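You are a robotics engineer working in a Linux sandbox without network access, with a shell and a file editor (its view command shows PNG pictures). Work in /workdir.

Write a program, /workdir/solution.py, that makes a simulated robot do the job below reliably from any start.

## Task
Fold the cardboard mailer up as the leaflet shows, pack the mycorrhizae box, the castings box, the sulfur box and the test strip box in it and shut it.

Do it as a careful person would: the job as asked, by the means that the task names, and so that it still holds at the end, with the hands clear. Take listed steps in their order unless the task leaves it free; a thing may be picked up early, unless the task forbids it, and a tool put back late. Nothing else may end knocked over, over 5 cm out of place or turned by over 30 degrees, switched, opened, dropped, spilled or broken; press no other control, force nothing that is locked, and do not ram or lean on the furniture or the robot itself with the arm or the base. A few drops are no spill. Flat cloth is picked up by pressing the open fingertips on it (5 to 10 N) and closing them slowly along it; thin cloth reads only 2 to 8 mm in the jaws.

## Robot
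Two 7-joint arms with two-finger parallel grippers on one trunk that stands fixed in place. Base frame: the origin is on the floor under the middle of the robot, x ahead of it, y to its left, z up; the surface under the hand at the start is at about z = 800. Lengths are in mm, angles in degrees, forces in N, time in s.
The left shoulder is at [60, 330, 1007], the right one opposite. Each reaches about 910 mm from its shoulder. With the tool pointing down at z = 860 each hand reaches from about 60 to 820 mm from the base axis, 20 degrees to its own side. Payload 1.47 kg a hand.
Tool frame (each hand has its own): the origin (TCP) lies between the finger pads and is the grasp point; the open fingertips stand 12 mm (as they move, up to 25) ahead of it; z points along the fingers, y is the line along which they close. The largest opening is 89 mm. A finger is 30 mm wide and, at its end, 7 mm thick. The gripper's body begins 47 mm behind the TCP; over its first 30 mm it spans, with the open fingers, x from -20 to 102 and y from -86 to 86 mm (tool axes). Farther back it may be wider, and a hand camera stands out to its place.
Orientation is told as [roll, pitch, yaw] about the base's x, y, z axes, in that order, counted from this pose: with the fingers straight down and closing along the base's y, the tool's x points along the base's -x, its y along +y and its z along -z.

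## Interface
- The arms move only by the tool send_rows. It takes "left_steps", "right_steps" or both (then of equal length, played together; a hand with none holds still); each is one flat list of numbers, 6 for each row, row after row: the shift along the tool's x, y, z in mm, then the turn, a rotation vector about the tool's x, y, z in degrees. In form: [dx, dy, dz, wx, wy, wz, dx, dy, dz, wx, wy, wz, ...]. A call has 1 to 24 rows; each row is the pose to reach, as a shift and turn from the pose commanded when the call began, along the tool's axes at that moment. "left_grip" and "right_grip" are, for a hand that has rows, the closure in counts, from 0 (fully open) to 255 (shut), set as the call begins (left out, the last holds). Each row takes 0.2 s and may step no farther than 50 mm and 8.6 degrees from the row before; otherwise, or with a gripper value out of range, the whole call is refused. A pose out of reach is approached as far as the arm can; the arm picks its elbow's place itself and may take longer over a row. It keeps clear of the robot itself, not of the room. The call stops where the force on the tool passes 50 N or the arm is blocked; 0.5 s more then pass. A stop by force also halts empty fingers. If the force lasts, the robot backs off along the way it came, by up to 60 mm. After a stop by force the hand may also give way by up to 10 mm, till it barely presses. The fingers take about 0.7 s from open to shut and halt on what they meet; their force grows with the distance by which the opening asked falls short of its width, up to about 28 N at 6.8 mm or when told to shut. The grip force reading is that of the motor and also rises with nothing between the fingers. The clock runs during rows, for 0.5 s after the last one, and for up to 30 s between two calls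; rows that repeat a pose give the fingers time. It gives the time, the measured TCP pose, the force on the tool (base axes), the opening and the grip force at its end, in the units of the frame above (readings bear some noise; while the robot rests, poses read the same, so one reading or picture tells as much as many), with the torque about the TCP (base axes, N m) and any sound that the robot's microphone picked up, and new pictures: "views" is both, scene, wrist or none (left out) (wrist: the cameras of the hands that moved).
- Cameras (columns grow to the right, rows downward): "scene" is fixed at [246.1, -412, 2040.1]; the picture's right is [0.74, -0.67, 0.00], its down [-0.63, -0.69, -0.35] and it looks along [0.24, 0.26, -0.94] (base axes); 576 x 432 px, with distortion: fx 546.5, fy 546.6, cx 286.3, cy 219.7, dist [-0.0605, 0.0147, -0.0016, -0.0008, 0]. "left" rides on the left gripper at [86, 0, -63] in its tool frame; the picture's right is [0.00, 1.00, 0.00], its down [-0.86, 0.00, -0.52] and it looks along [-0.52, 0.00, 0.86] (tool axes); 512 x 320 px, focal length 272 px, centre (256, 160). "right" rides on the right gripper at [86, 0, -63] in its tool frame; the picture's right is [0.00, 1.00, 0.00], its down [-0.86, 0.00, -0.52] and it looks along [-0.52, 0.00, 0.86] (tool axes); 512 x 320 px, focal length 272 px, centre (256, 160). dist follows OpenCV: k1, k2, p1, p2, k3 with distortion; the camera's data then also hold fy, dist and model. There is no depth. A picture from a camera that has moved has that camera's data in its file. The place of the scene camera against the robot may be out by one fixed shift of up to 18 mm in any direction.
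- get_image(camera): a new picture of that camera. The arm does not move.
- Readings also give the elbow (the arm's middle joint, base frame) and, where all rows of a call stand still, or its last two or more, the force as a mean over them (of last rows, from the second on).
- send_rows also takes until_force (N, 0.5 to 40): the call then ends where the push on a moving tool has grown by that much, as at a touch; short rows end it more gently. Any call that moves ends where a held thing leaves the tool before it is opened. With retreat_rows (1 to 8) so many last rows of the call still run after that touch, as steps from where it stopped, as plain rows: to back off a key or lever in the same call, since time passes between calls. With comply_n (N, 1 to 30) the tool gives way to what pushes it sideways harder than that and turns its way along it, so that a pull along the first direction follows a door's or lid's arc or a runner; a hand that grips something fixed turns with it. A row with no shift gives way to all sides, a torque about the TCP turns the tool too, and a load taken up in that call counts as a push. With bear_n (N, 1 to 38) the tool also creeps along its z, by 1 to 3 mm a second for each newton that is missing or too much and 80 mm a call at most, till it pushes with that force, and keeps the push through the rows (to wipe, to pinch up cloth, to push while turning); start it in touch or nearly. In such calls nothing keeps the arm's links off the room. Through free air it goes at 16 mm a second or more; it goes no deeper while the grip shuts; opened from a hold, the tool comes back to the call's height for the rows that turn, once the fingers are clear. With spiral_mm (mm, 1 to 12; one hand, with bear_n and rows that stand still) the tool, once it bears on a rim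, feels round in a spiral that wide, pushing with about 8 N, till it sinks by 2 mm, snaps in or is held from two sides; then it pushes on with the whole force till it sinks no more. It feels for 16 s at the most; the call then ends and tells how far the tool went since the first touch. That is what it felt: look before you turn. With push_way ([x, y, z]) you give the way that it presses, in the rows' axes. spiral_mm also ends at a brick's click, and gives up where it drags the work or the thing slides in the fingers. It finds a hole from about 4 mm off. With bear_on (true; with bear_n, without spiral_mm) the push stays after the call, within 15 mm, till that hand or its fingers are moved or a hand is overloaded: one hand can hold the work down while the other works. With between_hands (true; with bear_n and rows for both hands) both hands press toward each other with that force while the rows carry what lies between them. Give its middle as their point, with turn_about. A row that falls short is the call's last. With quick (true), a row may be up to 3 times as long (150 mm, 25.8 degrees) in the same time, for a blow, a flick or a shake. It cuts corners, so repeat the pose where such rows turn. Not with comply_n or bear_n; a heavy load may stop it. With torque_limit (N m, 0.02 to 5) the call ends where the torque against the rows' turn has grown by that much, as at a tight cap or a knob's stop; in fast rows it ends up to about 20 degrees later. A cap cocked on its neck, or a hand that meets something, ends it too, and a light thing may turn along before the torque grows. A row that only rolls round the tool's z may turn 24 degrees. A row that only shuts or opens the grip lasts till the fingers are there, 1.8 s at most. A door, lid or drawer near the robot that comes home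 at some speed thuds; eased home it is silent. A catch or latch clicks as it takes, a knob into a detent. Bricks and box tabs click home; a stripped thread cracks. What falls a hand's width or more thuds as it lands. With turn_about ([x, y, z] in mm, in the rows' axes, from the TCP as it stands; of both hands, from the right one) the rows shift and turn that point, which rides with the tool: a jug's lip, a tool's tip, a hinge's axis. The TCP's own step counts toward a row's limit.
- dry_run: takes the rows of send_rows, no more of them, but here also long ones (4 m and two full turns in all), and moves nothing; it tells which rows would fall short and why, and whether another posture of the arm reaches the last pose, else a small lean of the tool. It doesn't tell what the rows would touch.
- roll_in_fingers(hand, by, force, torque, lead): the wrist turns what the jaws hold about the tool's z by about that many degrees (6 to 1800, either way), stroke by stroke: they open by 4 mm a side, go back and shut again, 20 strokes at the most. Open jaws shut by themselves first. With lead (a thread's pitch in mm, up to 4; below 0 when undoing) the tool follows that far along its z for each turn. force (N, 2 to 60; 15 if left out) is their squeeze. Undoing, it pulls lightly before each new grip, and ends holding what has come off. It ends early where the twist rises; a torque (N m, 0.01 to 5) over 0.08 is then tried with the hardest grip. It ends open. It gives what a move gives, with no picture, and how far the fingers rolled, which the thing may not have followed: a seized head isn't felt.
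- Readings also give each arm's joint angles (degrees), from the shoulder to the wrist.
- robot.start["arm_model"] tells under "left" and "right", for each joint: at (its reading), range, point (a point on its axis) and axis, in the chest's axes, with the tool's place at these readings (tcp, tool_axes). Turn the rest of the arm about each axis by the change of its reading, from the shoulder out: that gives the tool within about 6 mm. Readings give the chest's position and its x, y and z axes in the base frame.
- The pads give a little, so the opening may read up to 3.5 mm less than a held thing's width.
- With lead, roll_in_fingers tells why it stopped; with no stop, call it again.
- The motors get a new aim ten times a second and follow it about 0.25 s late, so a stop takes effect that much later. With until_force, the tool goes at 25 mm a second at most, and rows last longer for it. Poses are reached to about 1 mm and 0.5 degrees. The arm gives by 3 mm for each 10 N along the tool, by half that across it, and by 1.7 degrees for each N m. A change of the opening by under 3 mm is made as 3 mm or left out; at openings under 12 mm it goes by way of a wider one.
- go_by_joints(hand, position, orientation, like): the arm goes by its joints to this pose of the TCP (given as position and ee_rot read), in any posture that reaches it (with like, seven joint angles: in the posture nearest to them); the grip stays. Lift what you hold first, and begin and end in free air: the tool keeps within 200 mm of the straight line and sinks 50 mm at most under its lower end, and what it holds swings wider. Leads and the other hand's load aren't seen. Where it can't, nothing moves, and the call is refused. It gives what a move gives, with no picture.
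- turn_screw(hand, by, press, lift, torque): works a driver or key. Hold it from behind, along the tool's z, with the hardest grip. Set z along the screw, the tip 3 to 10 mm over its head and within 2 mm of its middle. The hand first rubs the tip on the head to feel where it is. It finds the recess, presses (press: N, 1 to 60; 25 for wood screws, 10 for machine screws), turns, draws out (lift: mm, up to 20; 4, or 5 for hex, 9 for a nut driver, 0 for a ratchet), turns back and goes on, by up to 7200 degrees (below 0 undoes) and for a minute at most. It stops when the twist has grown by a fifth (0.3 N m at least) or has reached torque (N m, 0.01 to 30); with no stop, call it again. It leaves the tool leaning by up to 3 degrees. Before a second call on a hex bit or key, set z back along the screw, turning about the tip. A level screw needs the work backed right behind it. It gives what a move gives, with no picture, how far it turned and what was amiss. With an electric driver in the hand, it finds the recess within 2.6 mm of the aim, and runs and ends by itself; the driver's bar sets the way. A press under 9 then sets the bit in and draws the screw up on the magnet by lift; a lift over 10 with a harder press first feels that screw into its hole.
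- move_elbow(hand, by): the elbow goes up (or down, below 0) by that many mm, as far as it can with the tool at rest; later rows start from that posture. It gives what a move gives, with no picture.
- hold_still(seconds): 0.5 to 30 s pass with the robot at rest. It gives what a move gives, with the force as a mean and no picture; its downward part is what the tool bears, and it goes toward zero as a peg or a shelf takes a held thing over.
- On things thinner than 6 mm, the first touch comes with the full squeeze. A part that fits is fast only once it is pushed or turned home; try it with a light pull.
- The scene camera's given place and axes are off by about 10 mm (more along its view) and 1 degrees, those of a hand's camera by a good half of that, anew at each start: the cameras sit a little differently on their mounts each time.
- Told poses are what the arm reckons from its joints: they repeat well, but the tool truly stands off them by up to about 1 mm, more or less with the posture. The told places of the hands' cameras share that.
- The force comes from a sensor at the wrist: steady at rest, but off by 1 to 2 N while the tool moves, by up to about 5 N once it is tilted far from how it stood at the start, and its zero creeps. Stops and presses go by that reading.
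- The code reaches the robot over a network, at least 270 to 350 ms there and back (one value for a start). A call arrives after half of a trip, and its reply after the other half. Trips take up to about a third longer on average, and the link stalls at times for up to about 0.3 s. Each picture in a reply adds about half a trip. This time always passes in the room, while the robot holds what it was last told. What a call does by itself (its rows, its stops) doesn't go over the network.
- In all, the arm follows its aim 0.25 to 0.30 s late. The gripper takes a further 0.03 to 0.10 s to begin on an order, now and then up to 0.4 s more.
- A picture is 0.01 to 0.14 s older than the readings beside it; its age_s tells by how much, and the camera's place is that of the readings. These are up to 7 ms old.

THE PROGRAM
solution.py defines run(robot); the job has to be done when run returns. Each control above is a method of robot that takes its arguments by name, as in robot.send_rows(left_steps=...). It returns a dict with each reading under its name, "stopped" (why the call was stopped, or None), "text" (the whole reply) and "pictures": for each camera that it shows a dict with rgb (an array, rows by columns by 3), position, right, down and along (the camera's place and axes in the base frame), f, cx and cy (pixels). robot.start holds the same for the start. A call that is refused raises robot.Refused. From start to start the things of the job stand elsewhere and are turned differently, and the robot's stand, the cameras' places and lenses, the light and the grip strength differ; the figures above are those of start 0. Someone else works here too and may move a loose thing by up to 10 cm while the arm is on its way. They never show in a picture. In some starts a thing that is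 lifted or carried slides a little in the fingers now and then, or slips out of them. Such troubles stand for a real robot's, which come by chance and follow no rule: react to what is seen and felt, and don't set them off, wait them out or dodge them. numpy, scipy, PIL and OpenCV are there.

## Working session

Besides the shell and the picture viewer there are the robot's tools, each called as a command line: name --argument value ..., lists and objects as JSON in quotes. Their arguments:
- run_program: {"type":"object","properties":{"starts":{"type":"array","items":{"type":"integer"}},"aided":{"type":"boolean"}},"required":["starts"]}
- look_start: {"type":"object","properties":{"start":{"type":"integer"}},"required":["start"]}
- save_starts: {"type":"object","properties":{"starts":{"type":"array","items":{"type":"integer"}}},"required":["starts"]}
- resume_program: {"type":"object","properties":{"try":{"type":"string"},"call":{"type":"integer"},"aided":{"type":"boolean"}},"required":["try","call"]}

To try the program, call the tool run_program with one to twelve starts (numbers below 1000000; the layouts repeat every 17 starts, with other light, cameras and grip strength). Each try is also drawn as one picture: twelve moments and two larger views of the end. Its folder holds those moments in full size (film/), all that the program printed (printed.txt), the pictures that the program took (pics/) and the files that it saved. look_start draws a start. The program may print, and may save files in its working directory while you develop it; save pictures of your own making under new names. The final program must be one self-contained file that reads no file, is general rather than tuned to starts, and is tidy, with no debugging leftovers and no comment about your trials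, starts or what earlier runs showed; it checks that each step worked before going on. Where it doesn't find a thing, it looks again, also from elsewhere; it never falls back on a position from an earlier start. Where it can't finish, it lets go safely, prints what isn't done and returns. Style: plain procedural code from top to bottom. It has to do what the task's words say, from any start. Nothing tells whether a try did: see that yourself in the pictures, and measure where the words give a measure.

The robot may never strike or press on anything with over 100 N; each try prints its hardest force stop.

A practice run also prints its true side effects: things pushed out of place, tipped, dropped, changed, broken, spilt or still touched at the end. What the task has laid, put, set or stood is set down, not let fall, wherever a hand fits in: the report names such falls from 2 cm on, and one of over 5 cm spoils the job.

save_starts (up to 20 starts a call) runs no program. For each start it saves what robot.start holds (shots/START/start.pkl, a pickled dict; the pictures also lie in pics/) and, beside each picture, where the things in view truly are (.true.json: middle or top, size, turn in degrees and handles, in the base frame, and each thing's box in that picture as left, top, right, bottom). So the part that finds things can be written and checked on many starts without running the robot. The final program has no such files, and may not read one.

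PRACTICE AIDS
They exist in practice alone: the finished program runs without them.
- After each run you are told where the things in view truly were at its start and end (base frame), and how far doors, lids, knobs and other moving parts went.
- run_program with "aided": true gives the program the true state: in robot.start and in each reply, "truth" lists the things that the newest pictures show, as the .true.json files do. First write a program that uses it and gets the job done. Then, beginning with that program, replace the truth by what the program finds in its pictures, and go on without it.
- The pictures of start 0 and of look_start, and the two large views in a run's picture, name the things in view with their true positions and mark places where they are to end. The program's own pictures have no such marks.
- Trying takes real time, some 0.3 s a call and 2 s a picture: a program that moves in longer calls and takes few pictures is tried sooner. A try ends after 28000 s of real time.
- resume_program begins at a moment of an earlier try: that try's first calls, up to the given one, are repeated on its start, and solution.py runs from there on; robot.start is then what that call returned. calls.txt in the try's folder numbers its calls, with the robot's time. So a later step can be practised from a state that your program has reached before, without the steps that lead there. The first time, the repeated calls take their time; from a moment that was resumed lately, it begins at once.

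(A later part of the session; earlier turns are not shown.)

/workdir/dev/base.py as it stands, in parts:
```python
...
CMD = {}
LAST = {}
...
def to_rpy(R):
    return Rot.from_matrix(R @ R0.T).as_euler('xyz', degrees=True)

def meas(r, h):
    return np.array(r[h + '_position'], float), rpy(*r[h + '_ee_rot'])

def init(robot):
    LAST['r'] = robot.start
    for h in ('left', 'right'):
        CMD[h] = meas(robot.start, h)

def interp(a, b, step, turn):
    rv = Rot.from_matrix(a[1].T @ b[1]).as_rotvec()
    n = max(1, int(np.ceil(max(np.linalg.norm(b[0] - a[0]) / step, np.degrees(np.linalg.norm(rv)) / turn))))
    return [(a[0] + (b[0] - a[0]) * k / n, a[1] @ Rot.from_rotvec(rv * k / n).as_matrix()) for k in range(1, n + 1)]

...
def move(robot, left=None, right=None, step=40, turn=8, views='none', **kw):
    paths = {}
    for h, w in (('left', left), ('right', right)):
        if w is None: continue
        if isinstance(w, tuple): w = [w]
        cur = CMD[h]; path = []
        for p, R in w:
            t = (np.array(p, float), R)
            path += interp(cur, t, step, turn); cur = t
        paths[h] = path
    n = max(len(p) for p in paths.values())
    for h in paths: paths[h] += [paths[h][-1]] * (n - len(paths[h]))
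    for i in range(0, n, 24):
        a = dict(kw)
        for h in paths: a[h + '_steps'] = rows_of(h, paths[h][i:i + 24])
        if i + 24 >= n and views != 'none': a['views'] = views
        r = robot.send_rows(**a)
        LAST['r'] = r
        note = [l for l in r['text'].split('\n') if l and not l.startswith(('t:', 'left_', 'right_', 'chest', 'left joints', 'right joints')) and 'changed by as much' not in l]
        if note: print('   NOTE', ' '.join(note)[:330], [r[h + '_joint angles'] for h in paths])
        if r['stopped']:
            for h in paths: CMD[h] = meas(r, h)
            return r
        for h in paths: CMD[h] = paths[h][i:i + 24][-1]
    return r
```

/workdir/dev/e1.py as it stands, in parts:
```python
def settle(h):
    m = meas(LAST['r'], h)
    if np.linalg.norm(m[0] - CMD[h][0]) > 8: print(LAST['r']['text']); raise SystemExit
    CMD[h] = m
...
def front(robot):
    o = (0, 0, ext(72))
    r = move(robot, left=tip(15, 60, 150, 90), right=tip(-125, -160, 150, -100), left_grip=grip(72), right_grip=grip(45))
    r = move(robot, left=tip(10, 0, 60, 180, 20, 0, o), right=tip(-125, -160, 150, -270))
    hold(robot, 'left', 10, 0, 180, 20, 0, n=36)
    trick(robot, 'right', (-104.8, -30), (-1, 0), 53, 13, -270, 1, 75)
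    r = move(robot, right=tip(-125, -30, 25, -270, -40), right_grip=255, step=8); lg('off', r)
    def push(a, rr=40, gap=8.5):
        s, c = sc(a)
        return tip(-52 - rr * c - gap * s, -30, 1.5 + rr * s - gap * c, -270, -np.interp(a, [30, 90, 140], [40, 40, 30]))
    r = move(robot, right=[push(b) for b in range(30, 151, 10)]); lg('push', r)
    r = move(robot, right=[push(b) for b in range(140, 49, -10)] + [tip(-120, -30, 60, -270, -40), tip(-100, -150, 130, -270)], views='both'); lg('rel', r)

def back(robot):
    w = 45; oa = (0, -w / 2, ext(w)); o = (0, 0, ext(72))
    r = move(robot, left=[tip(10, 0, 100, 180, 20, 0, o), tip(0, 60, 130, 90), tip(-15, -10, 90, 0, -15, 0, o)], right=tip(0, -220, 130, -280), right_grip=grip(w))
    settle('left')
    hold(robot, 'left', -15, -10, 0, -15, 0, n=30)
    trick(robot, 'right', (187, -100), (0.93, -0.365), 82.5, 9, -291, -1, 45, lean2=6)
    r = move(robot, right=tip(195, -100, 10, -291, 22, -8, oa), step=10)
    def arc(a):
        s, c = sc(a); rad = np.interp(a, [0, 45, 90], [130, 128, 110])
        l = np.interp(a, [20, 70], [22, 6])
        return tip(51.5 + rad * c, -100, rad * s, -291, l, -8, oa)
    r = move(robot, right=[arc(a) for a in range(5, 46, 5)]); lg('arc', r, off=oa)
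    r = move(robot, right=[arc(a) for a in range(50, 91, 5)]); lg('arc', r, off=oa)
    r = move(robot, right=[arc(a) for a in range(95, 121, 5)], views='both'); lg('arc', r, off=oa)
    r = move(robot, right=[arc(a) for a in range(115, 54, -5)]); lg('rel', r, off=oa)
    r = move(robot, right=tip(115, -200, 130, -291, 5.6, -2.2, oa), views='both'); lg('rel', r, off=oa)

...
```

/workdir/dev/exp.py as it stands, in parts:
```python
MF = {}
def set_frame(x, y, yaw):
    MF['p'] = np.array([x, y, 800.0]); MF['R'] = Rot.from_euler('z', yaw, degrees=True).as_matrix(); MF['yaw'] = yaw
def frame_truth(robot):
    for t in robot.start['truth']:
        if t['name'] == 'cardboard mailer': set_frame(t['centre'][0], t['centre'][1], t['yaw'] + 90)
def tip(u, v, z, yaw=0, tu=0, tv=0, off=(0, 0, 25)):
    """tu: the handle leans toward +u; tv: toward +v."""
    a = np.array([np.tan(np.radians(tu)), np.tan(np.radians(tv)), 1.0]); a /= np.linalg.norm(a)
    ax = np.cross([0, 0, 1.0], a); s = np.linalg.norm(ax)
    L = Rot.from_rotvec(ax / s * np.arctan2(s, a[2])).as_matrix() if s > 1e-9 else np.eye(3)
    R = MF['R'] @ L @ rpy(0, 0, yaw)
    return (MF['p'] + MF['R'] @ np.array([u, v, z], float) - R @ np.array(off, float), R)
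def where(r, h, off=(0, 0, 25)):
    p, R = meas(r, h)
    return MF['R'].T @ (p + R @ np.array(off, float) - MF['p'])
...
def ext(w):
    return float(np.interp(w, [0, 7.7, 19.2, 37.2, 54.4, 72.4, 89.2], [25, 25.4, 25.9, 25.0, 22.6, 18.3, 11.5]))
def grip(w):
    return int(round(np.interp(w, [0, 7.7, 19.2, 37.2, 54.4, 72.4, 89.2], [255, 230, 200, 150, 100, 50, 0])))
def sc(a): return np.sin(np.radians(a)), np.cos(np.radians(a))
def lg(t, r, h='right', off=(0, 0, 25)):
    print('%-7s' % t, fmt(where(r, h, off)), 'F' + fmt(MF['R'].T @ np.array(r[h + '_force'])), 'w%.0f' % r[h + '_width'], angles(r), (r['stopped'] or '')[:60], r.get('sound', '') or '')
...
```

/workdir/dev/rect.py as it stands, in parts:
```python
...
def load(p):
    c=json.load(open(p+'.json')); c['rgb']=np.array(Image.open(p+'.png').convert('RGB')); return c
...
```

```bash
cd /workdir; cat >> dev/base.py <<'E'

from scipy.optimize import least_squares
SIDE = {'left': 1, 'right': -1}
def fk(robot, h, q):
    m = robot.start['arm_model'][h] if 'arm_model' in robot.start else MODEL[h]
    R, t, pts = np.eye(3), np.zeros(3), []
    for a, p, d in zip(m['axis'], m['point'], np.radians(np.array(q) - m['at'])):
        p = np.array(p); pts.append(R @ p + t)
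        Q = cv2.Rodrigues(np.array(a) * d)[0]
        R, t = R @ Q, R @ (p - Q @ p) + t
    C, c = np.array(robot.start['chest axes']).T, np.array(robot.start['chest position'])
    return C @ (R @ m['tcp'] + t) + c, C @ R @ np.array(m['tool_axes']).T, np.array(pts) @ C.T + c
def ik(robot, h, pose, out=90):
    s = SIDE[h]
    az = np.degrees(np.arctan2(330 - s * pose[0][1], pose[0][0] - 60))
    yaw = s * to_rpy(pose[1])[2]
    q0 = np.array([az - 15, 10, 20, 110, 0, 80, np.clip((az + yaw + 25) % 360 - 195, -170, 170)])
    def res(q):
        p, R, J = fk(robot, h, q)
        n = np.cross([0, 0, s], J[4] - J[0]); n /= np.linalg.norm(n)
        return np.r_[p - pose[0], 200 * cv2.Rodrigues(R.T @ pose[1])[0].ravel(), 0.02 * ((J[3] - J[0]) @ n - out), 0.003 * (q - q0)]
    lim = np.array([[-170, -110, -170, 3, -170, -90, -168], [170, 112, 170, 175, 170, 172, 168]], float)
    f = least_squares(res, np.clip(q0, lim[0] + 1, lim[1] - 1), bounds=lim)
    return f.x, np.linalg.norm(f.fun[:6])
def jump(robot, h, pose, out=90):
    q, e = ik(robot, h, pose, out)
    r = robot.go_by_joints(hand=h, position=[float(x) for x in pose[0]], orientation=[float(x) for x in to_rpy(pose[1])], like=[float(x) for x in q])
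    if e > 2 or np.abs(q - r[h + '_joint angles']).max() > 10: print('   jump', h, np.round(q), round(e, 1), r[h + '_joint angles'])
    LAST['r'] = r; CMD[h] = meas(r, h)
    return r
E
python3 - <<'E'
s=open('dev/e1.py').read()
s=s.replace("""    r = move(robot, left=tip(15, 60, 150, 90), right=tip(-125, -160, 150, -100), left_grip=grip(72), right_grip=grip(45))
    r = move(robot, left=tip(10, 0, 60, 180, 20, 0, o), right=tip(-125, -160, 150, -270))
""","""    jump(robot, 'right', tip(-125, -200, 150, -270)); jump(robot, 'left', tip(10, 0, 150, 180, 20, 0, o))
""")
s=s.replace("""    r = move(robot, left=[tip(10, 0, 100, 180, 20, 0, o), tip(0, 60, 130, 90), tip(-15, -10, 90, 0, -15, 0, o)], right=tip(0, -220, 130, -280), right_grip=grip(w))
    settle('left')
""","""    r = move(robot, left=tip(10, 0, 130, 180, 20, 0, o), right=tip(0, -220, 130, -280), right_grip=grip(w))
    jump(robot, 'left', tip(-15, -10, 130, 0, -15, 0, o))
""")
open('dev/e1.py','w').write(s)
E
cat dev/base.py dev/exp.py dev/e1.py > solution.py; python3 - <<'E'
exec(open('/workdir/dev/base.py').read()+open('/workdir/dev/exp.py').read())
import pickle,types,time
rb=types.SimpleNamespace(start=pickle.load(open('/workdir/shots/1/start.pkl','rb')))
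set_frame(483,23,-2)
print(fk(rb,'left',[70.7, 48.2, -53.8, 89.9, 43.4, 82.1, 4.3])[0], fk(rb,'left',[70.7, 48.2, -53.8, 89.9, 43.4, 82.1, 4.3])[2][3],to_rpy(fk(rb,'left',[70.7, 48.2, -53.8, 89.9, 43.4, 82.1, 4.3])[1]))
for h,p in (('left',tip(10,0,3,180,20)),('left',tip(-15,0,3,0,-15)),('right',tip(-112,-30,0,-270,-6)),('right',tip(187,-100,0,-291,6)),('right',tip(0,-200,0,0,0,-6))):
    t=time.time(); q,e=ik(rb,h,p); print(h,np.round(q),round(e,2),np.round(fk(rb,h,q)[2][[3,4]]).tolist(),round(time.time()-t,2))
E
```

```text
[498.1947985   22.35819118 822.41384621] [ 178.91907446  118.25054298 1179.09144239] [-1.16167702e-01 -1.81882188e+01  1.77932590e+02]
left [ -3.  45.  45.  89. -20.  75.  44.] 0.0 [[295.0, 304.0, 1187.0], [536.0, 73.0, 1077.0]] 0.05
left [ -18.   24.   58.  127.  -52.   38. -104.] 0.0 [[212.0, 331.0, 1263.0], [382.0, 100.0, 1061.0]] 0.06
right [-21.  21.  69. 134. -38.  41. 168.] 0.0 [[190.0, -327.0, 1275.0], [323.0, -76.0, 1069.0]] 0.05
right [ -9.  68.  64.  60. -54.  84. 156.] 0.0 [[345.0, -326.0, 1094.0], [640.0, -136.0, 1076.0]] 0.1
right [ -53.   21.   70.  135.  -23.   38. -144.] 0.0 [[172.0, -396.0, 1275.0], [412.0, -247.0, 1066.0]] 0.06
```

run_program --starts '[1]' --aided true

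```text
start 1: the program ran to its end; ended at 78 s after 31 calls; force stops 1, the hardest at 50 N; side effects: kit box is still touched; picture: runs/023_start1/film.png
truly, at the start (base frame, mm): cardboard mailer middle [483.0, 23.0, 801.0], turned -92.0 degrees; mycorrhizae box middle [392.0, 236.0, 810.0], turned -5.0 degrees; cardboard mailer inside top [487.0, 23.0, 803.0], turned -92.0 degrees; castings box middle [505.0, 274.0, 810.0], turned -9.0 degrees; sulfur box middle [423.0, -293.0, 810.0], turned 5.0 degrees; test strip box middle [541.0, -293.0, 810.0], turned -26.0 degrees; cardboard mailer left front ear middle [410.0, 133.0, 801.0], turned to -0.0 degrees (shut 90.0, open 0.0); cardboard mailer left inner wall middle [490.0, 197.0, 801.0], turned to -0.0 degrees (shut 90.0, open 0.0); cardboard mailer left wall top middle [488.0, 168.0, 801.0], turned to -0.0 degrees (shut 90.0, open 0.0); cardboard mailer left outer wall middle [487.0, 138.0, 801.0], turned to -0.0 degrees (shut 90.0, open 0.0); cardboard mailer right front ear middle [402.0, -81.0, 801.0], turned to -0.0 degrees (shut 90.0, open 0.0); cardboard mailer right wall top middle [477.0, -122.0, 801.0], turned to -0.0 degrees (shut 90.0, open 0.0); cardboard mailer right inner wall middle [476.0, -151.0, 801.0], turned to -0.0 degrees (shut 90.0, open 0.0); cardboard mailer right outer wall middle [478.0, -92.0, 801.0], turned to -0.0 degrees (shut 90.0, open 0.0); cardboard mailer left back ear middle [564.0, 127.0, 801.0], turned to 0.0 degrees (shut 90.0, open 0.0); cardboard mailer front wall middle [405.0, 26.0, 801.0], turned to 0.0 degrees (shut 90.0, open 0.0)
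truly, at the end (base frame, mm): cardboard mailer middle [487.0, 21.0, 801.0], turned -91.0 degrees; mycorrhizae box middle [392.0, 236.0, 810.0], turned -5.0 degrees; cardboard mailer inside top [491.0, 21.0, 803.0], turned -91.0 degrees; castings box middle [505.0, 274.0, 810.0], turned -9.0 degrees; sulfur box middle [423.0, -293.0, 810.0], turned 5.0 degrees; cardboard mailer front wall middle [409.0, 23.0, 802.0], turned to 0.8 degrees (shut 90.0, open 0.0); cardboard mailer back wall middle [565.0, 20.0, 802.0], turned to 0.0 degrees (shut 90.0, open 0.0); cardboard mailer right outer wall middle [485.0, -94.0, 802.0], turned to 0.1 degrees (shut 90.0, open 0.0); cardboard mailer right front ear middle [408.0, -84.0, 802.0], turned to 0.1 degrees (shut 90.0, open 0.0); cardboard mailer left outer wall middle [489.0, 136.0, 802.0], turned to 0.8 degrees (shut 90.0, open 0.0); cardboard mailer left front ear middle [413.0, 130.0, 802.0], turned to 0.0 degrees (shut 90.0, open 0.0); cardboard mailer right wall top middle [484.0, -123.0, 802.0], turned to -0.0 degrees (shut 90.0, open 0.0); cardboard mailer right back ear middle [562.0, -87.0, 802.0], turned to 0.0 degrees (shut 90.0, open 0.0); cardboard mailer left back ear middle [566.0, 127.0, 802.0], turned to 0.3 degrees (shut 90.0, open 0.0); cardboard mailer left wall top middle [490.0, 166.0, 802.0], turned to -0.0 degrees (shut 90.0, open 0.0); cardboard mailer right inner wall middle [484.0, -152.0, 802.0], turned to -0.0 degrees (shut 90.0, open 0.0)
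truly, parts that move: cardboard mailer left front ear turns from 90 (shut) to 0 (open) degrees: -0 at the start, -0 to -0 on the way, 0 at the end; cardboard mailer left inner wall turns from 90 (shut) to 0 (open) degrees: -0 at the start, -0 to -0 on the way, -0 at the end; cardboard mailer left wall top turns from 90 (shut) to 0 (open) degrees: -0 at the start, -0 to -0 on the way, -0 at the end; cardboard mailer left outer wall turns from 90 (shut) to 0 (open) degrees: -0 at the start, -0 to 0.9 on the way, 0.8 at the end; cardboard mailer right front ear turns from 90 (shut) to 0 (open) degrees: -0 at the start, -0 to 0.1 on the way, 0.1 at the end; cardboard mailer right wall top turns from 90 (shut) to 0 (open) degrees: -0 at the start, -0 to -0 on the way, -0 at the end; cardboard mailer right inner wall turns from 90 (shut) to 0 (open) degrees: -0 at the start, -0 to -0 on the way, -0 at the end; cardboard mailer right outer wall turns from 90 (shut) to 0 (open) degrees: -0 at the start, -0 to 0.1 on the way, 0.1 at the end
, 125.3, 10.8, 60.9, 111.1]]
   NOTE stops so far: 1, the hardest at 50 N [[-19.4, 28.4, 62.7, 125.0, -55.8, 42.3, -101.1]]
   NOTE stops so far: 1, the hardest at 50 N [[-18.5, 29.1, 61.5, 125.0, -57.0, 41.8, -100.3]]
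   NOTE stops so far: 1, the hardest at 50 N [[-16.8, 30.3, 60.6, 123.4, -56.7, 43.7, -100.8]]
   NOTE stops so far: 1, the hardest at 50 N [[174.3, -54.8, -134.5, 70.6, -33.2, 72.3, 151.4]]
   NOTE stops so far: 1, the hardest at 50 N [[174.3, -55.8, -134.5, 70.2, -33.3, 71.8, 151.2]]
table   (192.5,-101.3,1.4) F(-0.4,-0.5,3.5) w45 @[486, 22, 801] -1 tilt0 F=0.8 low=0.8  
   NOTE stops so far: 1, the hardest at 50 N [[173.6, -52.8, -135.3, 75.1, -31.8, 69.2, 151.9]]
pre     (179.9,-99.3,2.2) F(2.3,-0.1,3.5) w45 @[487, 22, 801] -1 tilt0 F=0.8 low=0.8  
   NOTE stops so far: 1, the hardest at 50 N [[172.4, -50.2, -133.6, 75.7, -30.4, 71.8, 152.0]]
arc     (171.7,-99.4,28.7) F(0.1,0.1,-0.3) w45 @[487, 22, 801] -1 tilt0 F=0.8 low=0.8  
   NOTE stops so far: 1, the hardest at 50 N [[170.2, -46.3, -131.5, 79.5, -29.1, 72.4, 152.9]]
arc     (156.2,-99.6,50.4) F(-0.0,0.1,-0.2) w45 @[487, 22, 801] -1 tilt0 F=0.8 low=0.8  
   NOTE stops so far: 1, the hardest at 50 N [[175.1, -53.2, -133.7, 66.0, -31.0, 77.8, 149.8]]
off     (193.9,-102.5,48.9) F(0.0,0.0,0.1) w45 @[487, 22, 801] -1 tilt0 F=0.8 low=0.8  
   NOTE right hand out of reach, approached as far as the arm can: row 3 (row 3: joint 1 at its end (1 is at the shoulder); short by 7.0 mm and 3.0 degrees) stops so far: 1, the hardest at 50 N [[174.9, -76.0, -102.0, 44.1, -58.0, 99.6, 152.3]]
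   NOTE stops so far: 1, the hardest at 50 N [[154.6, -65.2, -92.8, 80.1, -56.2, 90.8, 167.3]]
arc     (132.3,-98.1,99.9) F(-0.2,0.7,-0.2) w45 @[487, 22, 801] -1 tilt0 F=0.8 low=0.8  
   NOTE stops so far: 1, the hardest at 50 N [[135.9, -47.6, -89.1, 112.2, -48.0, 70.2, 175.3]]
arc     (40.2,-97.3,108.6) F(-0.1,0.5,0.3) w45 @[487, 22, 801] -1 tilt0 F=0.8 low=0.8  
   NOTE stops so far: 1, the hardest at 50 N [[127.8, -37.9, -86.2, 124.8, -40.7, 59.5, 175.2]]
arc     (-12.2,-98.3,87.7) F(0.1,-0.2,2.6) w46 @[487, 21, 801] -1 tilt0 F=0.8 low=0.8  
   NOTE stops so far: 1, the hardest at 50 N [[154.1, -41.5, -112.2, 91.9, -32.9, 72.2, 159.0]]
rel     (112.4,-97.5,108.0) F(0.2,0.5,0.0) w45 @[487, 21, 801] -1 tilt0 F=0.8 low=0.8  
   NOTE stops so far: 1, the hardest at 50 N [[132.9, -28.9, -102.5, 105.1, -30.8, 69.6, 152.5]]
rel     (101.2,-195.2,140.7) F(-0.2,0.3,-0.3) w45 @[487, 21, 801] -1 tilt0 F=0.8 low=0.8
```

```bash
cd /workdir; grep -v "NOTE stops so far" runs/023*/printed.txt | cut -c1-260 | head -20; sed -i "s/'left joints', 'right joints')) and/'left joints', 'right joints', 'stops so far')) and/" dev/base.py
```

```text
table   (-109.4,-29.7,0.6) F(-0.2,0.9,2.1) w44 @[483, 23, 801] -2 tilt0  
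pre     (-102.4,-30.2,0.0) F(-18.2,-2.9,7.0) w48 @[483, 23, 801] -2 tilt0  
arc     (-100.7,-32.2,0.6) F(-1.3,-1.2,2.1) w45 @[486, 22, 801] -1 tilt0 low=0.9 stopped in row 3 (left hand): the force on the tool passed i 
arc     (-62.5,-29.5,37.1) F(-0.2,0.1,-0.2) w44 @[486, 22, 801] -1 tilt0 F=0.8 low=0.8  
off     (-113.3,-29.2,36.3) F(-0.0,0.5,-0.3) w44 @[486, 22, 801] -1 tilt0 F=0.8 low=0.8  
off     (-125.0,-29.5,24.6) F(0.2,0.1,0.0) w0 @[486, 22, 801] -1 tilt0 F=0.8 low=0.8  
push    (-21.6,-29.4,28.5) F(0.3,-0.1,0.1) w0 @[486, 22, 801] -1 tilt0 F=0.8 low=0.8  
rel     (-100.4,-149.4,129.6) F(0.3,0.7,-0.2) w0 @[486, 22, 801] -1 tilt0 F=0.8 low=0.8  
table   (192.5,-101.3,1.4) F(-0.4,-0.5,3.5) w45 @[486, 22, 801] -1 tilt0 F=0.8 low=0.8  
pre     (179.9,-99.3,2.2) F(2.3,-0.1,3.5) w45 @[487, 22, 801] -1 tilt0 F=0.8 low=0.8  
arc     (171.7,-99.4,28.7) F(0.1,0.1,-0.3) w45 @[487, 22, 801] -1 tilt0 F=0.8 low=0.8  
arc     (156.2,-99.6,50.4) F(-0.0,0.1,-0.2) w45 @[487, 22, 801] -1 tilt0 F=0.8 low=0.8  
off     (193.9,-102.5,48.9) F(0.0,0.0,0.1) w45 @[487, 22, 801] -1 tilt0 F=0.8 low=0.8  
   NOTE right hand out of reach, approached as far as the arm can: row 3 (row 3: joint 1 at its end (1 is at the shoulder); short by 7.0 mm and 3.0 degrees) stops so far: 1, the hardest at 50 N [[174.9, -76.0, -102.0, 44.1, -58.0, 99.6, 152.3]]
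arc     (132.3,-98.1,99.9) F(-0.2,0.7,-0.2) w45 @[487, 22, 801] -1 tilt0 F=0.8 low=0.8  
arc     (40.2,-97.3,108.6) F(-0.1,0.5,0.3) w45 @[487, 22, 801] -1 tilt0 F=0.8 low=0.8  
arc     (-12.2,-98.3,87.7) F(0.1,-0.2,2.6) w46 @[487, 21, 801] -1 tilt0 F=0.8 low=0.8  
rel     (112.4,-97.5,108.0) F(0.2,0.5,0.0) w45 @[487, 21, 801] -1 tilt0 F=0.8 low=0.8  
rel     (101.2,-195.2,140.7) F(-0.2,0.3,-0.3) w45 @[487, 21, 801] -1 tilt0 F=0.8 low=0.8  
```

View /workdir/runs/023_start1/film.png

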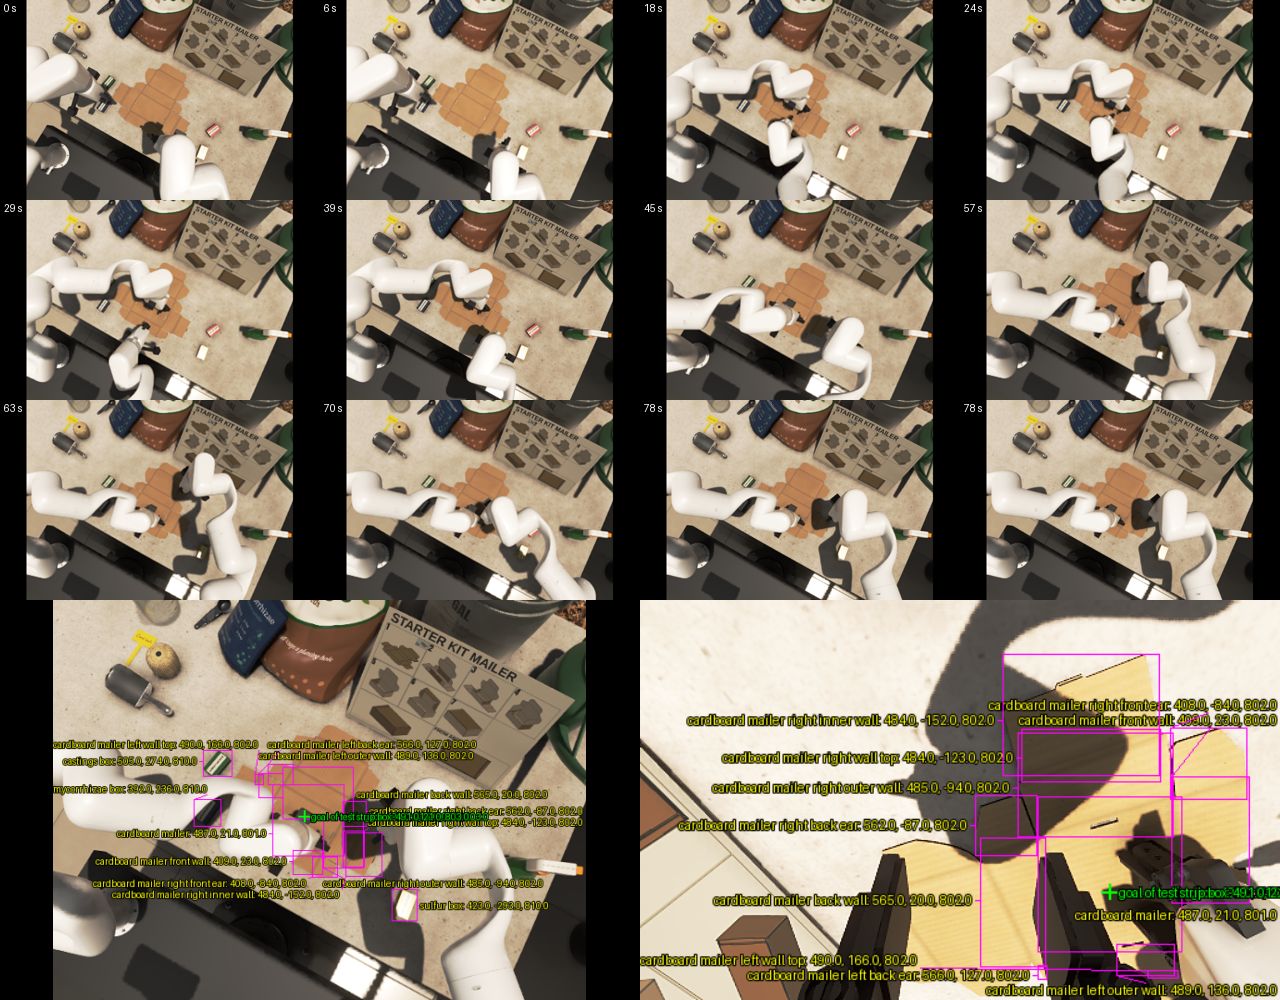

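```bash
cd /workdir; python3 - <<'E'
import json,glob,numpy as np
P=np.load('dev/true_poses.npy')
for s in range(17):
    T={}
    for f in glob.glob(f'shots/{s}/pics/*.true.json'):
        for t in json.load(open(f)): T[t['name']]=t
    o=''
    for n in ('mycorrhizae box','castings box','sulfur box','test strip box','small spray bottle'):
        o+=' %s'%((int(T[n]['centre'][0]),int(T[n]['centre'][1]),int(T[n]['yaw'])),) if n in T else ' -'
    print(s,np.round(P[s]).astype(int),o)
print(set(n for s in range(17) for f in glob.glob(f'shots/{s}/pics/*.true.json') for n in [t['name'] for t in json.load(open(f))] if 'mailer' not in n))
E
```

```text
Traceback (most recent call last):
  File "<stdin>", line 6, in <module>
TypeError: string indices must be integers, not 'str'
```

```bash
cd /workdir; python3 - <<'E'
import json,glob,numpy as np
P=np.load('dev/true_poses.npy'); A=set()
for s in range(17):
    T={}
    for f in glob.glob(f'shots/{s}/pics/*.true.json'):
        for t in json.load(open(f))['things']: T[t['name']]=t
    o=''; A|=set(T)
    for n in ('mycorrhizae box','castings box','sulfur box','test strip box','small spray bottle'):
        o+=' %s'%((int(T[n]['centre'][0]),int(T[n]['centre'][1]),int(T[n]['yaw'])),) if n in T else ' -'
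    print(s,np.round(P[s]).astype(int),o.replace(', ',','))
print([a for a in A if 'mailer' not in a])
E
```

```text
0 [520  11 -19]  (391,261,11) (515,240,17) (397,-297,-13) (527,-312,-25) (620,-485,110)
1 [483  23  -2]  (392,236,-5) (505,274,-9) (423,-293,5) (541,-293,-26) -
2 [546   8  11]  (476,249,28) (573,253,-11) (465,-295,12) (589,-315,-2) -
3 [533 -82  -1]  (451,168,1) (590,168,16) (453,-384,-11) (584,-386,0) -
4 [573   0   4]  (504,249,30) (620,269,15) (505,-300,-5) (611,-307,2) -
5 [585  53   2]  (493,274,24) (615,317,0) (520,-252,-1) (649,-208,-5) -
6 [554  -1  20]  (477,265,8) (561,260,-11) (444,-290,1) (598,-288,18) -
7 [553 -55  22]  (443,189,3) (597,222,-16) (443,-320,-12) (586,-352,20) -
8 [564  33  28]  (482,273,1) (587,264,9) (445,-261,1) (565,-295,5) -
9 [599  67 -10]  (522,305,-31) (617,309,-9) (499,-262,16) (615,-255,11) -
10 [567  11   5]  (512,250,1) (606,257,2) (499,-272,-24) (628,-279,-14) -
11 [587 -41  -8]  (503,198,-31) (605,214,14) (516,-356,-5) (616,-354,-19) -
12 [499  39  12]  (406,310,11) (521,305,-31) (433,-244,-3) (544,-259,0) -
13 [532  -6  -1]  (448,248,-4) (564,258,-18) (454,-289,-6) (548,-291,0) -
14 [571  24   6]  (454,237,-2) (577,261,-7) (447,-285,-12) (576,-311,-7) -
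15 [561  49  -1]  (441,304,-21) (570,320,19) (450,-217,7) (567,-246,9) -
16 [599  92  -8]  (499,375,-4) (602,370,-6) (502,-175,-21) (611,-209,14) -
['small spray bottle', 'test strip box', 'sulfur box', 'mycorrhizae box', 'castings box']
```

```bash
cd /workdir; cat >> dev/exp.py <<'E'
def settle(h):
    m = meas(LAST['r'], h)
    if np.linalg.norm(m[0] - CMD[h][0]) > 8: print(LAST['r']['text']); raise SystemExit
    CMD[h] = m
def reframe(r):
    for t in r['truth']:
        if t['name'] == 'cardboard mailer': set_frame(t['centre'][0], t['centre'][1], t['yaw'] + 90)
def hold(robot, h, u, v, yaw, tu, tv, w=72, n=25, z=12):
    o = (0, 0, ext(w))
    move(robot, **{h: tip(u, v, z, yaw, tu, tv, o), h + '_grip': grip(w)})
    if z > 12: move(robot, **{h: tip(u, v, 7, yaw, tu, tv, o)}, step=4)
    settle(h)
    move(robot, **{h: tip(u, v, -2, yaw, tu, tv, o)}, until_force=6, step=2)
    return move(robot, **{h: [CMD[h]] * 4}, bear_n=n, bear_on=True)
def lift(robot, h, d=120):
    p, R = CMD[h]
    r = move(robot, **{h: (p - R[:, 2] * 25, R)}, step=8); CMD[h] = meas(r, h)
    return move(robot, **{h: (CMD[h][0] - R[:, 2] * (d - 25), R)})
E
cat > dev/e1.py <<'E'
def trick(robot, h, edge, out, rad, pre, yaw, fs, top, w=45, lean2=30, da=4):
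    oa = (0, fs * w / 2, ext(w)); d = out = np.array(out, float)
    def at(q, z, lean=6): return tip(q[0], q[1], z, yaw, lean * out[0], lean * out[1], oa)
    e = np.array(edge, float)
    move(robot, **{h: [at(e + 5 * out, 60), at(e + 5 * out, 8)], h + '_grip': grip(w)}); settle(h)
    r = move(robot, **{h: at(e + 5 * out, -1.0)}, step=3); lg('table', r, h, oa)
    def arc(a):
        s, c = sc(a); return at(e - d * rad + d * (rad - pre) * c, -1.0 + (rad - pre) * s, np.interp(a, [20, top], [6, lean2]))
    r = move(robot, **{h: arc(0)}, step=3); lg('pre', r, h, oa)
    r = move(robot, **{h: [arc(a) for a in np.arange(da, 21, da)]}); lg('arc', r, h, oa)
    r = move(robot, **{h: [arc(a) for a in np.arange(20 + da, top + 1, da)]}); lg('arc', r, h, oa)
    q = where(r, h, oa)
    s, c = sc(top * 0.4)
    r = move(robot, **{h: [arc(a) for a in np.arange(top, top * 0.6, -da)] + [at(e + 12 * out, rad * s, lean2)]}, step=8); lg('off', r, h, oa)
    return r

def drag(robot, x, y, yaw):
    o = (0, 0, ext(72))
    jump(robot, 'right', tip(-125, -220, 170, -90)); jump(robot, 'left', tip(20, 0, 150, 180, 0, 0, o))
    r = hold(robot, 'left', 20, 0, 180, 0, 0, n=10); lg('held', r, 'left', o)
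    a = tip(20, 0, 0, 180); set_frame(x, y, yaw); b = tip(20, 0, 0, 180)
    r = move(robot, left=(CMD['left'][0] + b[0] - a[0], b[1]), step=6, turn=2, bear_n=10); lg('drag', r, 'left', o)
    lift(robot, 'left', 60); r = move(robot, left=tip(78, 10, 60, 180, 15, 0, o), views='both'); lg('up', r, 'left', o); reframe(r)

def front(robot):
    hold(robot, 'left', 78, 10, 180, 15, 0, n=25)
    trick(robot, 'right', (-104.8, -30), (-1, 0), 156, 7, -90, -1, 46, da=2)
    def push(a, rr=40, gap=8.5):
        s, c = sc(a)
        return tip(-52 - rr * c - gap * s, -30, 1.5 + rr * s - gap * c, -90, -np.interp(a, [30, 90, 140], [40, 40, 30]))
    r = move(robot, right=[tip(-115, -30, 16, -90, -35), push(30)], right_grip=255, step=8); lg('under', r)
    r = lift(robot, 'left', 80); lg('lift', r)
    r = move(robot, left=tip(10, 0, 70, 180, 18, 0))
    r = hold(robot, 'left', 10, 0, 180, 18, 0, n=25, z=30); lg('held', r)
    r = move(robot, right=[push(b) for b in range(30, 151, 10)]); lg('push', r)
    r = move(robot, right=[push(b) for b in range(140, 49, -10)] + [tip(-120, -30, 60, -90, -40), tip(-100, -180, 130, -90)], views='both'); lg('rel', r); reframe(r)

def back(robot):
    o = (0, 0, ext(72))
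    lift(robot, 'left', 130)
    jump(robot, 'left', tip(-15, 0, 130, 0, -15, 0, o))
    r = hold(robot, 'left', -15, 0, 0, -15, 0, n=25, z=30); lg('held', r)
    def arc(a, v=-98):
        s, c = sc(a); rad = 108; gap = 1.5 + 7 * s + 22 * abs(c)
        return tip(51.5 + rad * c + gap * s, v, 1.5 + rad * s - gap * c, -90, 0, -58)
    p = tip(160, -135, 18, -90, 0, -58)
    r = move(robot, right=[tip(60, -200, 130, -90, 0, -58), tip(160, -150, 70, -90, 0, -58), p, tip(160, -98, 18, -90, 0, -58)], step=20); lg('under', r)
    r = move(robot, right=[arc(a) for a in range(25, 61, 5)]); lg('arc', r)
    r = move(robot, right=[arc(a) for a in range(65, 91, 5)]); lg('arc', r)
    r = move(robot, right=[arc(a) for a in range(95, 126, 5)], views='both'); lg('arc', r)
    r = move(robot, right=[arc(a) for a in range(120, 44, -5)] + [arc(45, -150)], views='both'); lg('rel', r)

def run(robot):
    init(robot); frame_truth(robot)
    drag(robot, 500, 25, 0); front(robot); back(robot)
E
cat dev/base.py dev/exp.py dev/e1.py > solution.py
```

```text
(no output)
```

run_program --starts '[9]' --aided true

```text
start 9: the program ran to its end; ended at 21 s after 10 calls; force stops 0; side effects: none; picture: runs/024_start9/film.png
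truly, at the start (base frame, mm): cardboard mailer middle [599.0, 67.0, 801.0], turned -100.0 degrees; mycorrhizae box middle [522.0, 305.0, 810.0], turned -31.0 degrees; cardboard mailer inside top [603.0, 66.0, 803.0], turned -100.0 degrees; castings box middle [617.0, 309.0, 810.0], turned -9.0 degrees; sulfur box middle [499.0, -262.0, 810.0], turned 16.0 degrees; test strip box middle [615.0, -255.0, 810.0], turned 11.0 degrees; cardboard mailer right front ear middle [505.0, -26.0, 801.0], turned to -0.0 degrees (shut 90.0, open 0.0); cardboard mailer right inner wall middle [569.0, -105.0, 801.0], turned to -0.0 degrees (shut 90.0, open 0.0); cardboard mailer right wall top middle [574.0, -76.0, 801.0], turned to -0.0 degrees (shut 90.0, open 0.0); cardboard mailer right outer wall middle [579.0, -47.0, 801.0], turned to -0.0 degrees (shut 90.0, open 0.0); cardboard mailer front wall middle [522.0, 80.0, 801.0], turned to 0.0 degrees (shut 90.0, open 0.0); cardboard mailer right back ear middle [656.0, -52.0, 801.0], turned to 0.0 degrees (shut 90.0, open 0.0); cardboard mailer back wall middle [676.0, 53.0, 801.0], turned to -0.0 degrees (shut 90.0, open 0.0); cardboard mailer left front ear middle [542.0, 185.0, 801.0], turned to -0.0 degrees (shut 90.0, open 0.0); cardboard mailer right lid wing middle [735.0, -55.0, 801.0], turned to 0.0 degrees (shut 90.0, open 0.0); cardboard mailer lid middle [751.0, 40.0, 801.0], turned to -0.0 degrees (shut 90.0, open 0.0)
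truly, at the end (base frame, mm): cardboard mailer middle [599.0, 67.0, 801.0], turned -100.0 degrees; mycorrhizae box middle [522.0, 305.0, 810.0], turned -31.0 degrees; cardboard mailer inside top [603.0, 66.0, 803.0], turned -100.0 degrees; castings box middle [617.0, 309.0, 810.0], turned -9.0 degrees; sulfur box middle [499.0, -262.0, 810.0], turned 16.0 degrees; test strip box middle [615.0, -255.0, 810.0], turned 11.0 degrees; cardboard mailer back wall middle [676.0, 53.0, 802.0], turned to 0.0 degrees (shut 90.0, open 0.0); cardboard mailer lid middle [751.0, 40.0, 801.0], turned to -0.0 degrees (shut 90.0, open 0.0); cardboard mailer right back ear middle [656.0, -52.0, 802.0], turned to 0.0 degrees (shut 90.0, open 0.0); cardboard mailer left back ear middle [692.0, 159.0, 802.0], turned to 0.0 degrees (shut 90.0, open 0.0); cardboard mailer right outer wall middle [579.0, -47.0, 802.0], turned to 0.0 degrees (shut 90.0, open 0.0); cardboard mailer left outer wall middle [618.0, 180.0, 802.0], turned to 0.0 degrees (shut 90.0, open 0.0); cardboard mailer front wall middle [522.0, 80.0, 802.0], turned to 0.0 degrees (shut 90.0, open 0.0); cardboard mailer right lid wing middle [735.0, -55.0, 802.0], turned to 0.0 degrees (shut 90.0, open 0.0); cardboard mailer right wall top middle [574.0, -76.0, 802.0], turned to -0.0 degrees (shut 90.0, open 0.0); cardboard mailer left wall top middle [623.0, 209.0, 802.0], turned to -0.0 degrees (shut 90.0, open 0.0)
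truly, parts that move: cardboard mailer right front ear turns from 90 (shut) to 0 (open) degrees: -0 at the start, -0 to -0 on the way, 0 at the end; cardboard mailer right inner wall turns from 90 (shut) to 0 (open) degrees: -0 at the start, -0 to -0 on the way, -0 at the end; cardboard mailer right wall top turns from 90 (shut) to 0 (open) degrees: -0 at the start, -0 to -0 on the way, -0 at the end; cardboard mailer right outer wall turns from 90 (shut) to 0 (open) degrees: -0 at the start, -0 to -0 on the way, 0 at the end; cardboard mailer front wall turns from 90 (shut) to 0 (open) degrees: 0 at the start, 0 to 0 on the way, 0 at the end; cardboard mailer right back ear turns from 90 (shut) to 0 (open) degrees: 0 at the start, 0 to 0 on the way, 0 at the end; cardboard mailer back wall turns from 90 (shut) to 0 (open) degrees: -0 at the start, -0 to -0 on the way, 0 at the end; cardboard mailer left front ear turns from 90 (shut) to 0 (open) degrees: -0 at the start, -0 to -0 on the way, 0 at the end
held    (20.4,0.1,3.1) F(-3.5,1.3,10.5) w72 @[599, 67, 801] -10 tilt0  
   NOTE stopped in row 4 (left hand): the held thing left the tool; the commanded pose is now the measured one [[-13.0, 51.2, 54.4, 87.9, -45.3, 64.3, 42.7]]
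drag    (112.0,35.6,3.8) F(-0.6,0.2,1.5) w71 @[599, 67, 801] -10 tilt0 stopped in row 4 (left hand): the held thing left the tool;  
up      (77.1,9.8,58.4) F(0.4,-0.4,-0.6) w71 @[599, 67, 801] -10 tilt0  
   NOTE left hand out of reach, approached as far as the arm can: row 3 (row 3: the arm is stretched; short by 33.0 mm and 3.0 degrees) [[16.0, 75.3, 44.0, 20.8, -36.1, 103.1, 23.7]]
t: 21.1
left_position: [653.8, 54.5, 843.0]
left_ee_rot: [0.2, -14.9, 172.7]
left_force: [0.3, 0.0, 0.4]
left_wrist_torque: [-0.01, 0.03, 0.0]
left_width: 70.9
left_grip_force: 0.0
left_joint angles: [16.0, 75.3, 44.0, 20.8, -36.1, 103.1, 23.7]
left_elbow: [332.0, 213.9, 1044.9]
left hand out of reach, approached as far as the arm can: row 3 (row 3: the arm is stretched; short by 33.0 mm and 3.0 degrees)
right_position: [437.6, -128.4, 995.3]
right_ee_rot: [0.2, 0.0, -100.0]
right_force: [0.3, -0.1, 0.0]
right_wrist_torque: [0.01, 0.04, -0.01]
right_width: 88.9
right_grip_force: 0.1
right_joint angles: [93.0, -18.5, -58.4, 121.5, -17.0, 69.2, -37.9]
right_elbow: [108.0, -394.8, 1294.0]
left joints allow a turn about the tool's z of: [200.0, -150.0]
chest position: [-0.1, -0.1, 1007.2]
chest axes: [[1.0, 0.0, 0.0], [0.0, 1.0, 0.0], [0.0, 0.0, 1.0]]
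```

```bash
cd /workdir; python3 - <<'E'
s=open('dev/e1.py').read()
a=s.index('def drag'); b=s.index('def front')
s=s[:a]+'''def drag(robot, x, y, yaw):
    H = ('left', 'right')
    def both(u, v, z): return {h: tip(u, SIDE[h] * v, z, SIDE[h] * 90) for h in H}
    for h in H: jump(robot, h, both(70, 175, 150)[h])
    move(robot, **both(68, 155, 10), left_grip=255, right_grip=255)
    for h in H: settle(h)
    r = move(robot, **both(68, 155, -0.8), step=3); lg('down', r, 'left'); lg('down', r)
    r = move(robot, **both(59.5, 148, -0.8), step=3)
    a = np.r_[MF['p'][:2], MF['yaw']]; b = np.array([x, y, yaw]); P = {h: [] for h in H}
    for k in np.linspace(0, 1, 16)[1:]:
        set_frame(*(a + (b - a) * np.array([k, min(1, 2 * k), min(1, 1.3 * k)])))
        for h in H: P[h].append(both(59.5, 148, -0.8)[h])
    r = move(robot, **P, step=8); lg('pulled', r, 'left'); lg('pulled', r)
    r = move(robot, **{h: [both(66, 153, 2)[h], both(66, 175, 120)[h]] for h in H}, views='both'); lg('up', r); reframe(r)
    o = (0, 0, ext(72))
    jump(robot, 'right', tip(-125, -220, 170, -90)); jump(robot, 'left', tip(78, 10, 150, 180, 15, 0, o))

'''+s[b:]
s=s.replace('drag(robot, 500, 25, 0)','drag(robot, 485, 25, 0)')
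open('dev/e1.py','w').write(s)
E
cat dev/base.py dev/exp.py dev/e1.py > solution.py
```

```text
(no output)
```

run_program --starts '[9]' --aided true

```text
start 9: the program ran to its end; ended at 106 s after 41 calls; force stops 0; side effects: kit box is still touched; picture: runs/025_start9/film.png
truly, at the start (base frame, mm): cardboard mailer middle [599.0, 67.0, 801.0], turned -100.0 degrees; mycorrhizae box middle [522.0, 305.0, 810.0], turned -31.0 degrees; cardboard mailer inside top [603.0, 66.0, 803.0], turned -100.0 degrees; castings box middle [617.0, 309.0, 810.0], turned -9.0 degrees; sulfur box middle [499.0, -262.0, 810.0], turned 16.0 degrees; test strip box middle [615.0, -255.0, 810.0], turned 11.0 degrees; cardboard mailer right front ear middle [505.0, -26.0, 801.0], turned to -0.0 degrees (shut 90.0, open 0.0); cardboard mailer right inner wall middle [569.0, -105.0, 801.0], turned to -0.0 degrees (shut 90.0, open 0.0); cardboard mailer right wall top middle [574.0, -76.0, 801.0], turned to -0.0 degrees (shut 90.0, open 0.0); cardboard mailer right outer wall middle [579.0, -47.0, 801.0], turned to -0.0 degrees (shut 90.0, open 0.0); cardboard mailer front wall middle [522.0, 80.0, 801.0], turned to 0.0 degrees (shut 90.0, open 0.0); cardboard mailer right back ear middle [656.0, -52.0, 801.0], turned to 0.0 degrees (shut 90.0, open 0.0); cardboard mailer back wall middle [676.0, 53.0, 801.0], turned to -0.0 degrees (shut 90.0, open 0.0); cardboard mailer left front ear middle [542.0, 185.0, 801.0], turned to -0.0 degrees (shut 90.0, open 0.0); cardboard mailer right lid wing middle [735.0, -55.0, 801.0], turned to 0.0 degrees (shut 90.0, open 0.0); cardboard mailer lid middle [751.0, 40.0, 801.0], turned to -0.0 degrees (shut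 90.0, open 0.0)
truly, at the end (base frame, mm): cardboard mailer middle [491.0, 27.0, 801.0], turned -88.0 degrees; mycorrhizae box middle [522.0, 305.0, 810.0], turned -31.0 degrees; cardboard mailer inside top [495.0, 28.0, 803.0], turned -88.0 degrees; castings box middle [617.0, 309.0, 810.0], turned -9.0 degrees; sulfur box middle [499.0, -262.0, 810.0], turned 16.0 degrees; test strip box middle [615.0, -255.0, 810.0], turned 11.0 degrees; cardboard mailer front wall middle [413.0, 25.0, 801.0], turned to 0.0 degrees (shut 90.0, open 0.0); cardboard mailer back wall middle [569.0, 30.0, 801.0], turned to -0.0 degrees (shut 90.0, open 0.0); cardboard mailer right lid wing middle [649.0, -64.0, 802.0], turned to 0.1 degrees (shut 90.0, open 0.0); cardboard mailer right outer wall middle [494.0, -88.0, 802.0], turned to 0.0 degrees (shut 90.0, open 0.0); cardboard mailer right back ear middle [570.0, -78.0, 802.0], turned to 0.2 degrees (shut 90.0, open 0.0); cardboard mailer right front ear middle [417.0, -82.0, 802.0], turned to 0.0 degrees (shut 90.0, open 0.0); cardboard mailer left outer wall middle [488.0, 142.0, 802.0], turned to 0.1 degrees (shut 90.0, open 0.0); cardboard mailer left front ear middle [411.0, 133.0, 802.0], turned to 0.0 degrees (shut 90.0, open 0.0); cardboard mailer right wall top middle [495.0, -117.0, 802.0], turned to -0.0 degrees (shut 90.0, open 0.0); cardboard mailer left back ear middle [565.0, 137.0, 802.0], turned to 1.3 degrees (shut 90.0, open 0.0)
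truly, parts that move: cardboard mailer right front ear turns from 90 (shut) to 0 (open) degrees: -0 at the start, -0 to -0 on the way, 0 at the end; cardboard mailer right inner wall turns from 90 (shut) to 0 (open) degrees: -0 at the start, -0 to 0.1 on the way, 0.1 at the end; cardboard mailer right wall top turns from 90 (shut) to 0 (open) degrees: -0 at the start, -0 to 0.1 on the way, -0 at the end; cardboard mailer right outer wall turns from 90 (shut) to 0 (open) degrees: -0 at the start, -0 to -0 on the way, 0 at the end; cardboard mailer front wall turns from 90 (shut) to 0 (open) degrees: 0 at the start, 0 to 0 on the way, 0 at the end; cardboard mailer right back ear turns from 90 (shut) to 0 (open) degrees: 0 at the start, 0 to 0.2 on the way, 0.2 at the end; cardboard mailer back wall turns from 90 (shut) to 0 (open) degrees: -0 at the start, -0 to -0 on the way, -0 at the end; cardboard mailer left front ear turns from 90 (shut) to 0 (open) degrees: -0 at the start, -0 to -0 on the way, 0 at the end
down    (68.5,155.4,0.5) F(-0.3,-0.5,2.7) w0 @[599, 67, 801] -10 tilt0  
down    (68.1,-154.9,-0.6) F(0.0,-0.1,0.4) w0 @[599, 67, 801] -10 tilt0  
pulled  (62.2,153.1,-0.1) F(3.7,7.3,4.7) w0 @[488, 29, 802] 1 tilt0  
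pulled  (60.0,-151.5,-0.6) F(-0.9,-6.7,2.0) w0 @[488, 29, 802] 1 tilt0  
up      (66.0,-174.5,119.9) F(0.0,-0.3,-0.3) w0 @[490, 28, 802] 2 tilt0 lbe=1.3  
table   (-110.0,-30.0,-0.4) F(-2.2,0.9,2.0) w45 @[490, 28, 802] 2 tilt0 lbe=1.3  
pre     (-108.1,-29.9,-0.7) F(-18.1,-0.8,6.8) w48 @[490, 28, 802] 2 tilt0 lbe=1.3  
arc     (-88.7,-30.5,49.6) F(-0.3,0.0,-0.1) w44 @[490, 28, 802] 2 tilt0 lbe=1.3  
arc     (-52.2,-30.5,106.1) F(-0.1,0.2,-0.4) w44 @[490, 28, 802] 2 tilt0 lbe=1.3  
off     (-116.5,-30.1,49.4) F(-0.2,0.3,-0.2) w44 @[490, 28, 802] 2 tilt0 lbe=1.3  
under   (-90.4,-30.4,13.9) F(-0.2,0.4,-0.1) w0 @[490, 28, 802] 2 tilt0 lbe=1.3  
   NOTE stopped in row 4 (left hand): the held thing left the tool; the commanded pose is now the measured one [[-10.3, 59.8, 61.2, 75.8, -40.1, 82.8, 51.6]]
lift    (-90.3,-30.5,13.6) F(-0.2,0.4,-0.2) w0 @[490, 28, 802] 2 tilt0 lbe=1.3  
held    (-90.6,-30.5,13.7) F(-0.2,0.1,-0.1) w0 @[490, 28, 801] 2 tilt0 lbe=1.3  
push    (-20.8,-30.3,27.7) F(-0.2,0.0,0.0) w0 @[490, 28, 801] 2 tilt0 lbe=1.3  
rel     (-100.1,-180.5,129.9) F(-0.5,-0.2,-0.1) w0 @[490, 28, 801] 2 tilt0 lbe=1.3  
   NOTE stopped in row 4 (left hand): the held thing left the tool; the commanded pose is now the measured one [[-15.1, 54.5, 63.6, 89.8, -35.4, 78.4, 56.3]]
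held    (-99.6,-180.8,129.5) F(-0.2,0.2,-0.2) w0 @[490, 28, 801] 2 tilt0 lbe=1.3  
under   (160.1,-98.8,16.2) F(-0.1,0.0,0.0) w0 @[491, 28, 801] 2 tilt0  
arc     (121.6,-97.7,84.6) F(-0.3,0.5,0.0) w0 @[491, 28, 801] 2 tilt0 lbe=1.3  
arc     (60.0,-98.3,108.4) F(0.0,0.3,-0.2) w0 @[491, 28, 801] 2 tilt0 lbe=1.3  
arc     (6.2,-98.3,100.5) F(-0.2,0.3,-0.1) w0 @[491, 28, 801] 2 tilt0 lbe=1.3  
rel     (144.2,-149.3,60.4) F(-0.1,0.3,0.0) w0 @[491, 27, 801] 2 tilt0 lbe=1.3
```

```bash
cd /workdir; sed -i 's/drag(robot, 485, 25, 0)/drag(robot, 515, 25, 0)/; s/both(59.5, 148, -0.8)/both(59.5, 154.5, -0.8)/g; s/both(68, 155, /both(68, 160, /g; s/both(66, 153, 2)/both(66, 158, 2)/' dev/e1.py; sed -i "s/and 'changed by as much' not in l/and 'changed by as much' not in l and 'held thing left' not in l/" dev/base.py; cat dev/base.py dev/exp.py dev/e1.py > solution.py
```

```text
(no output)
```

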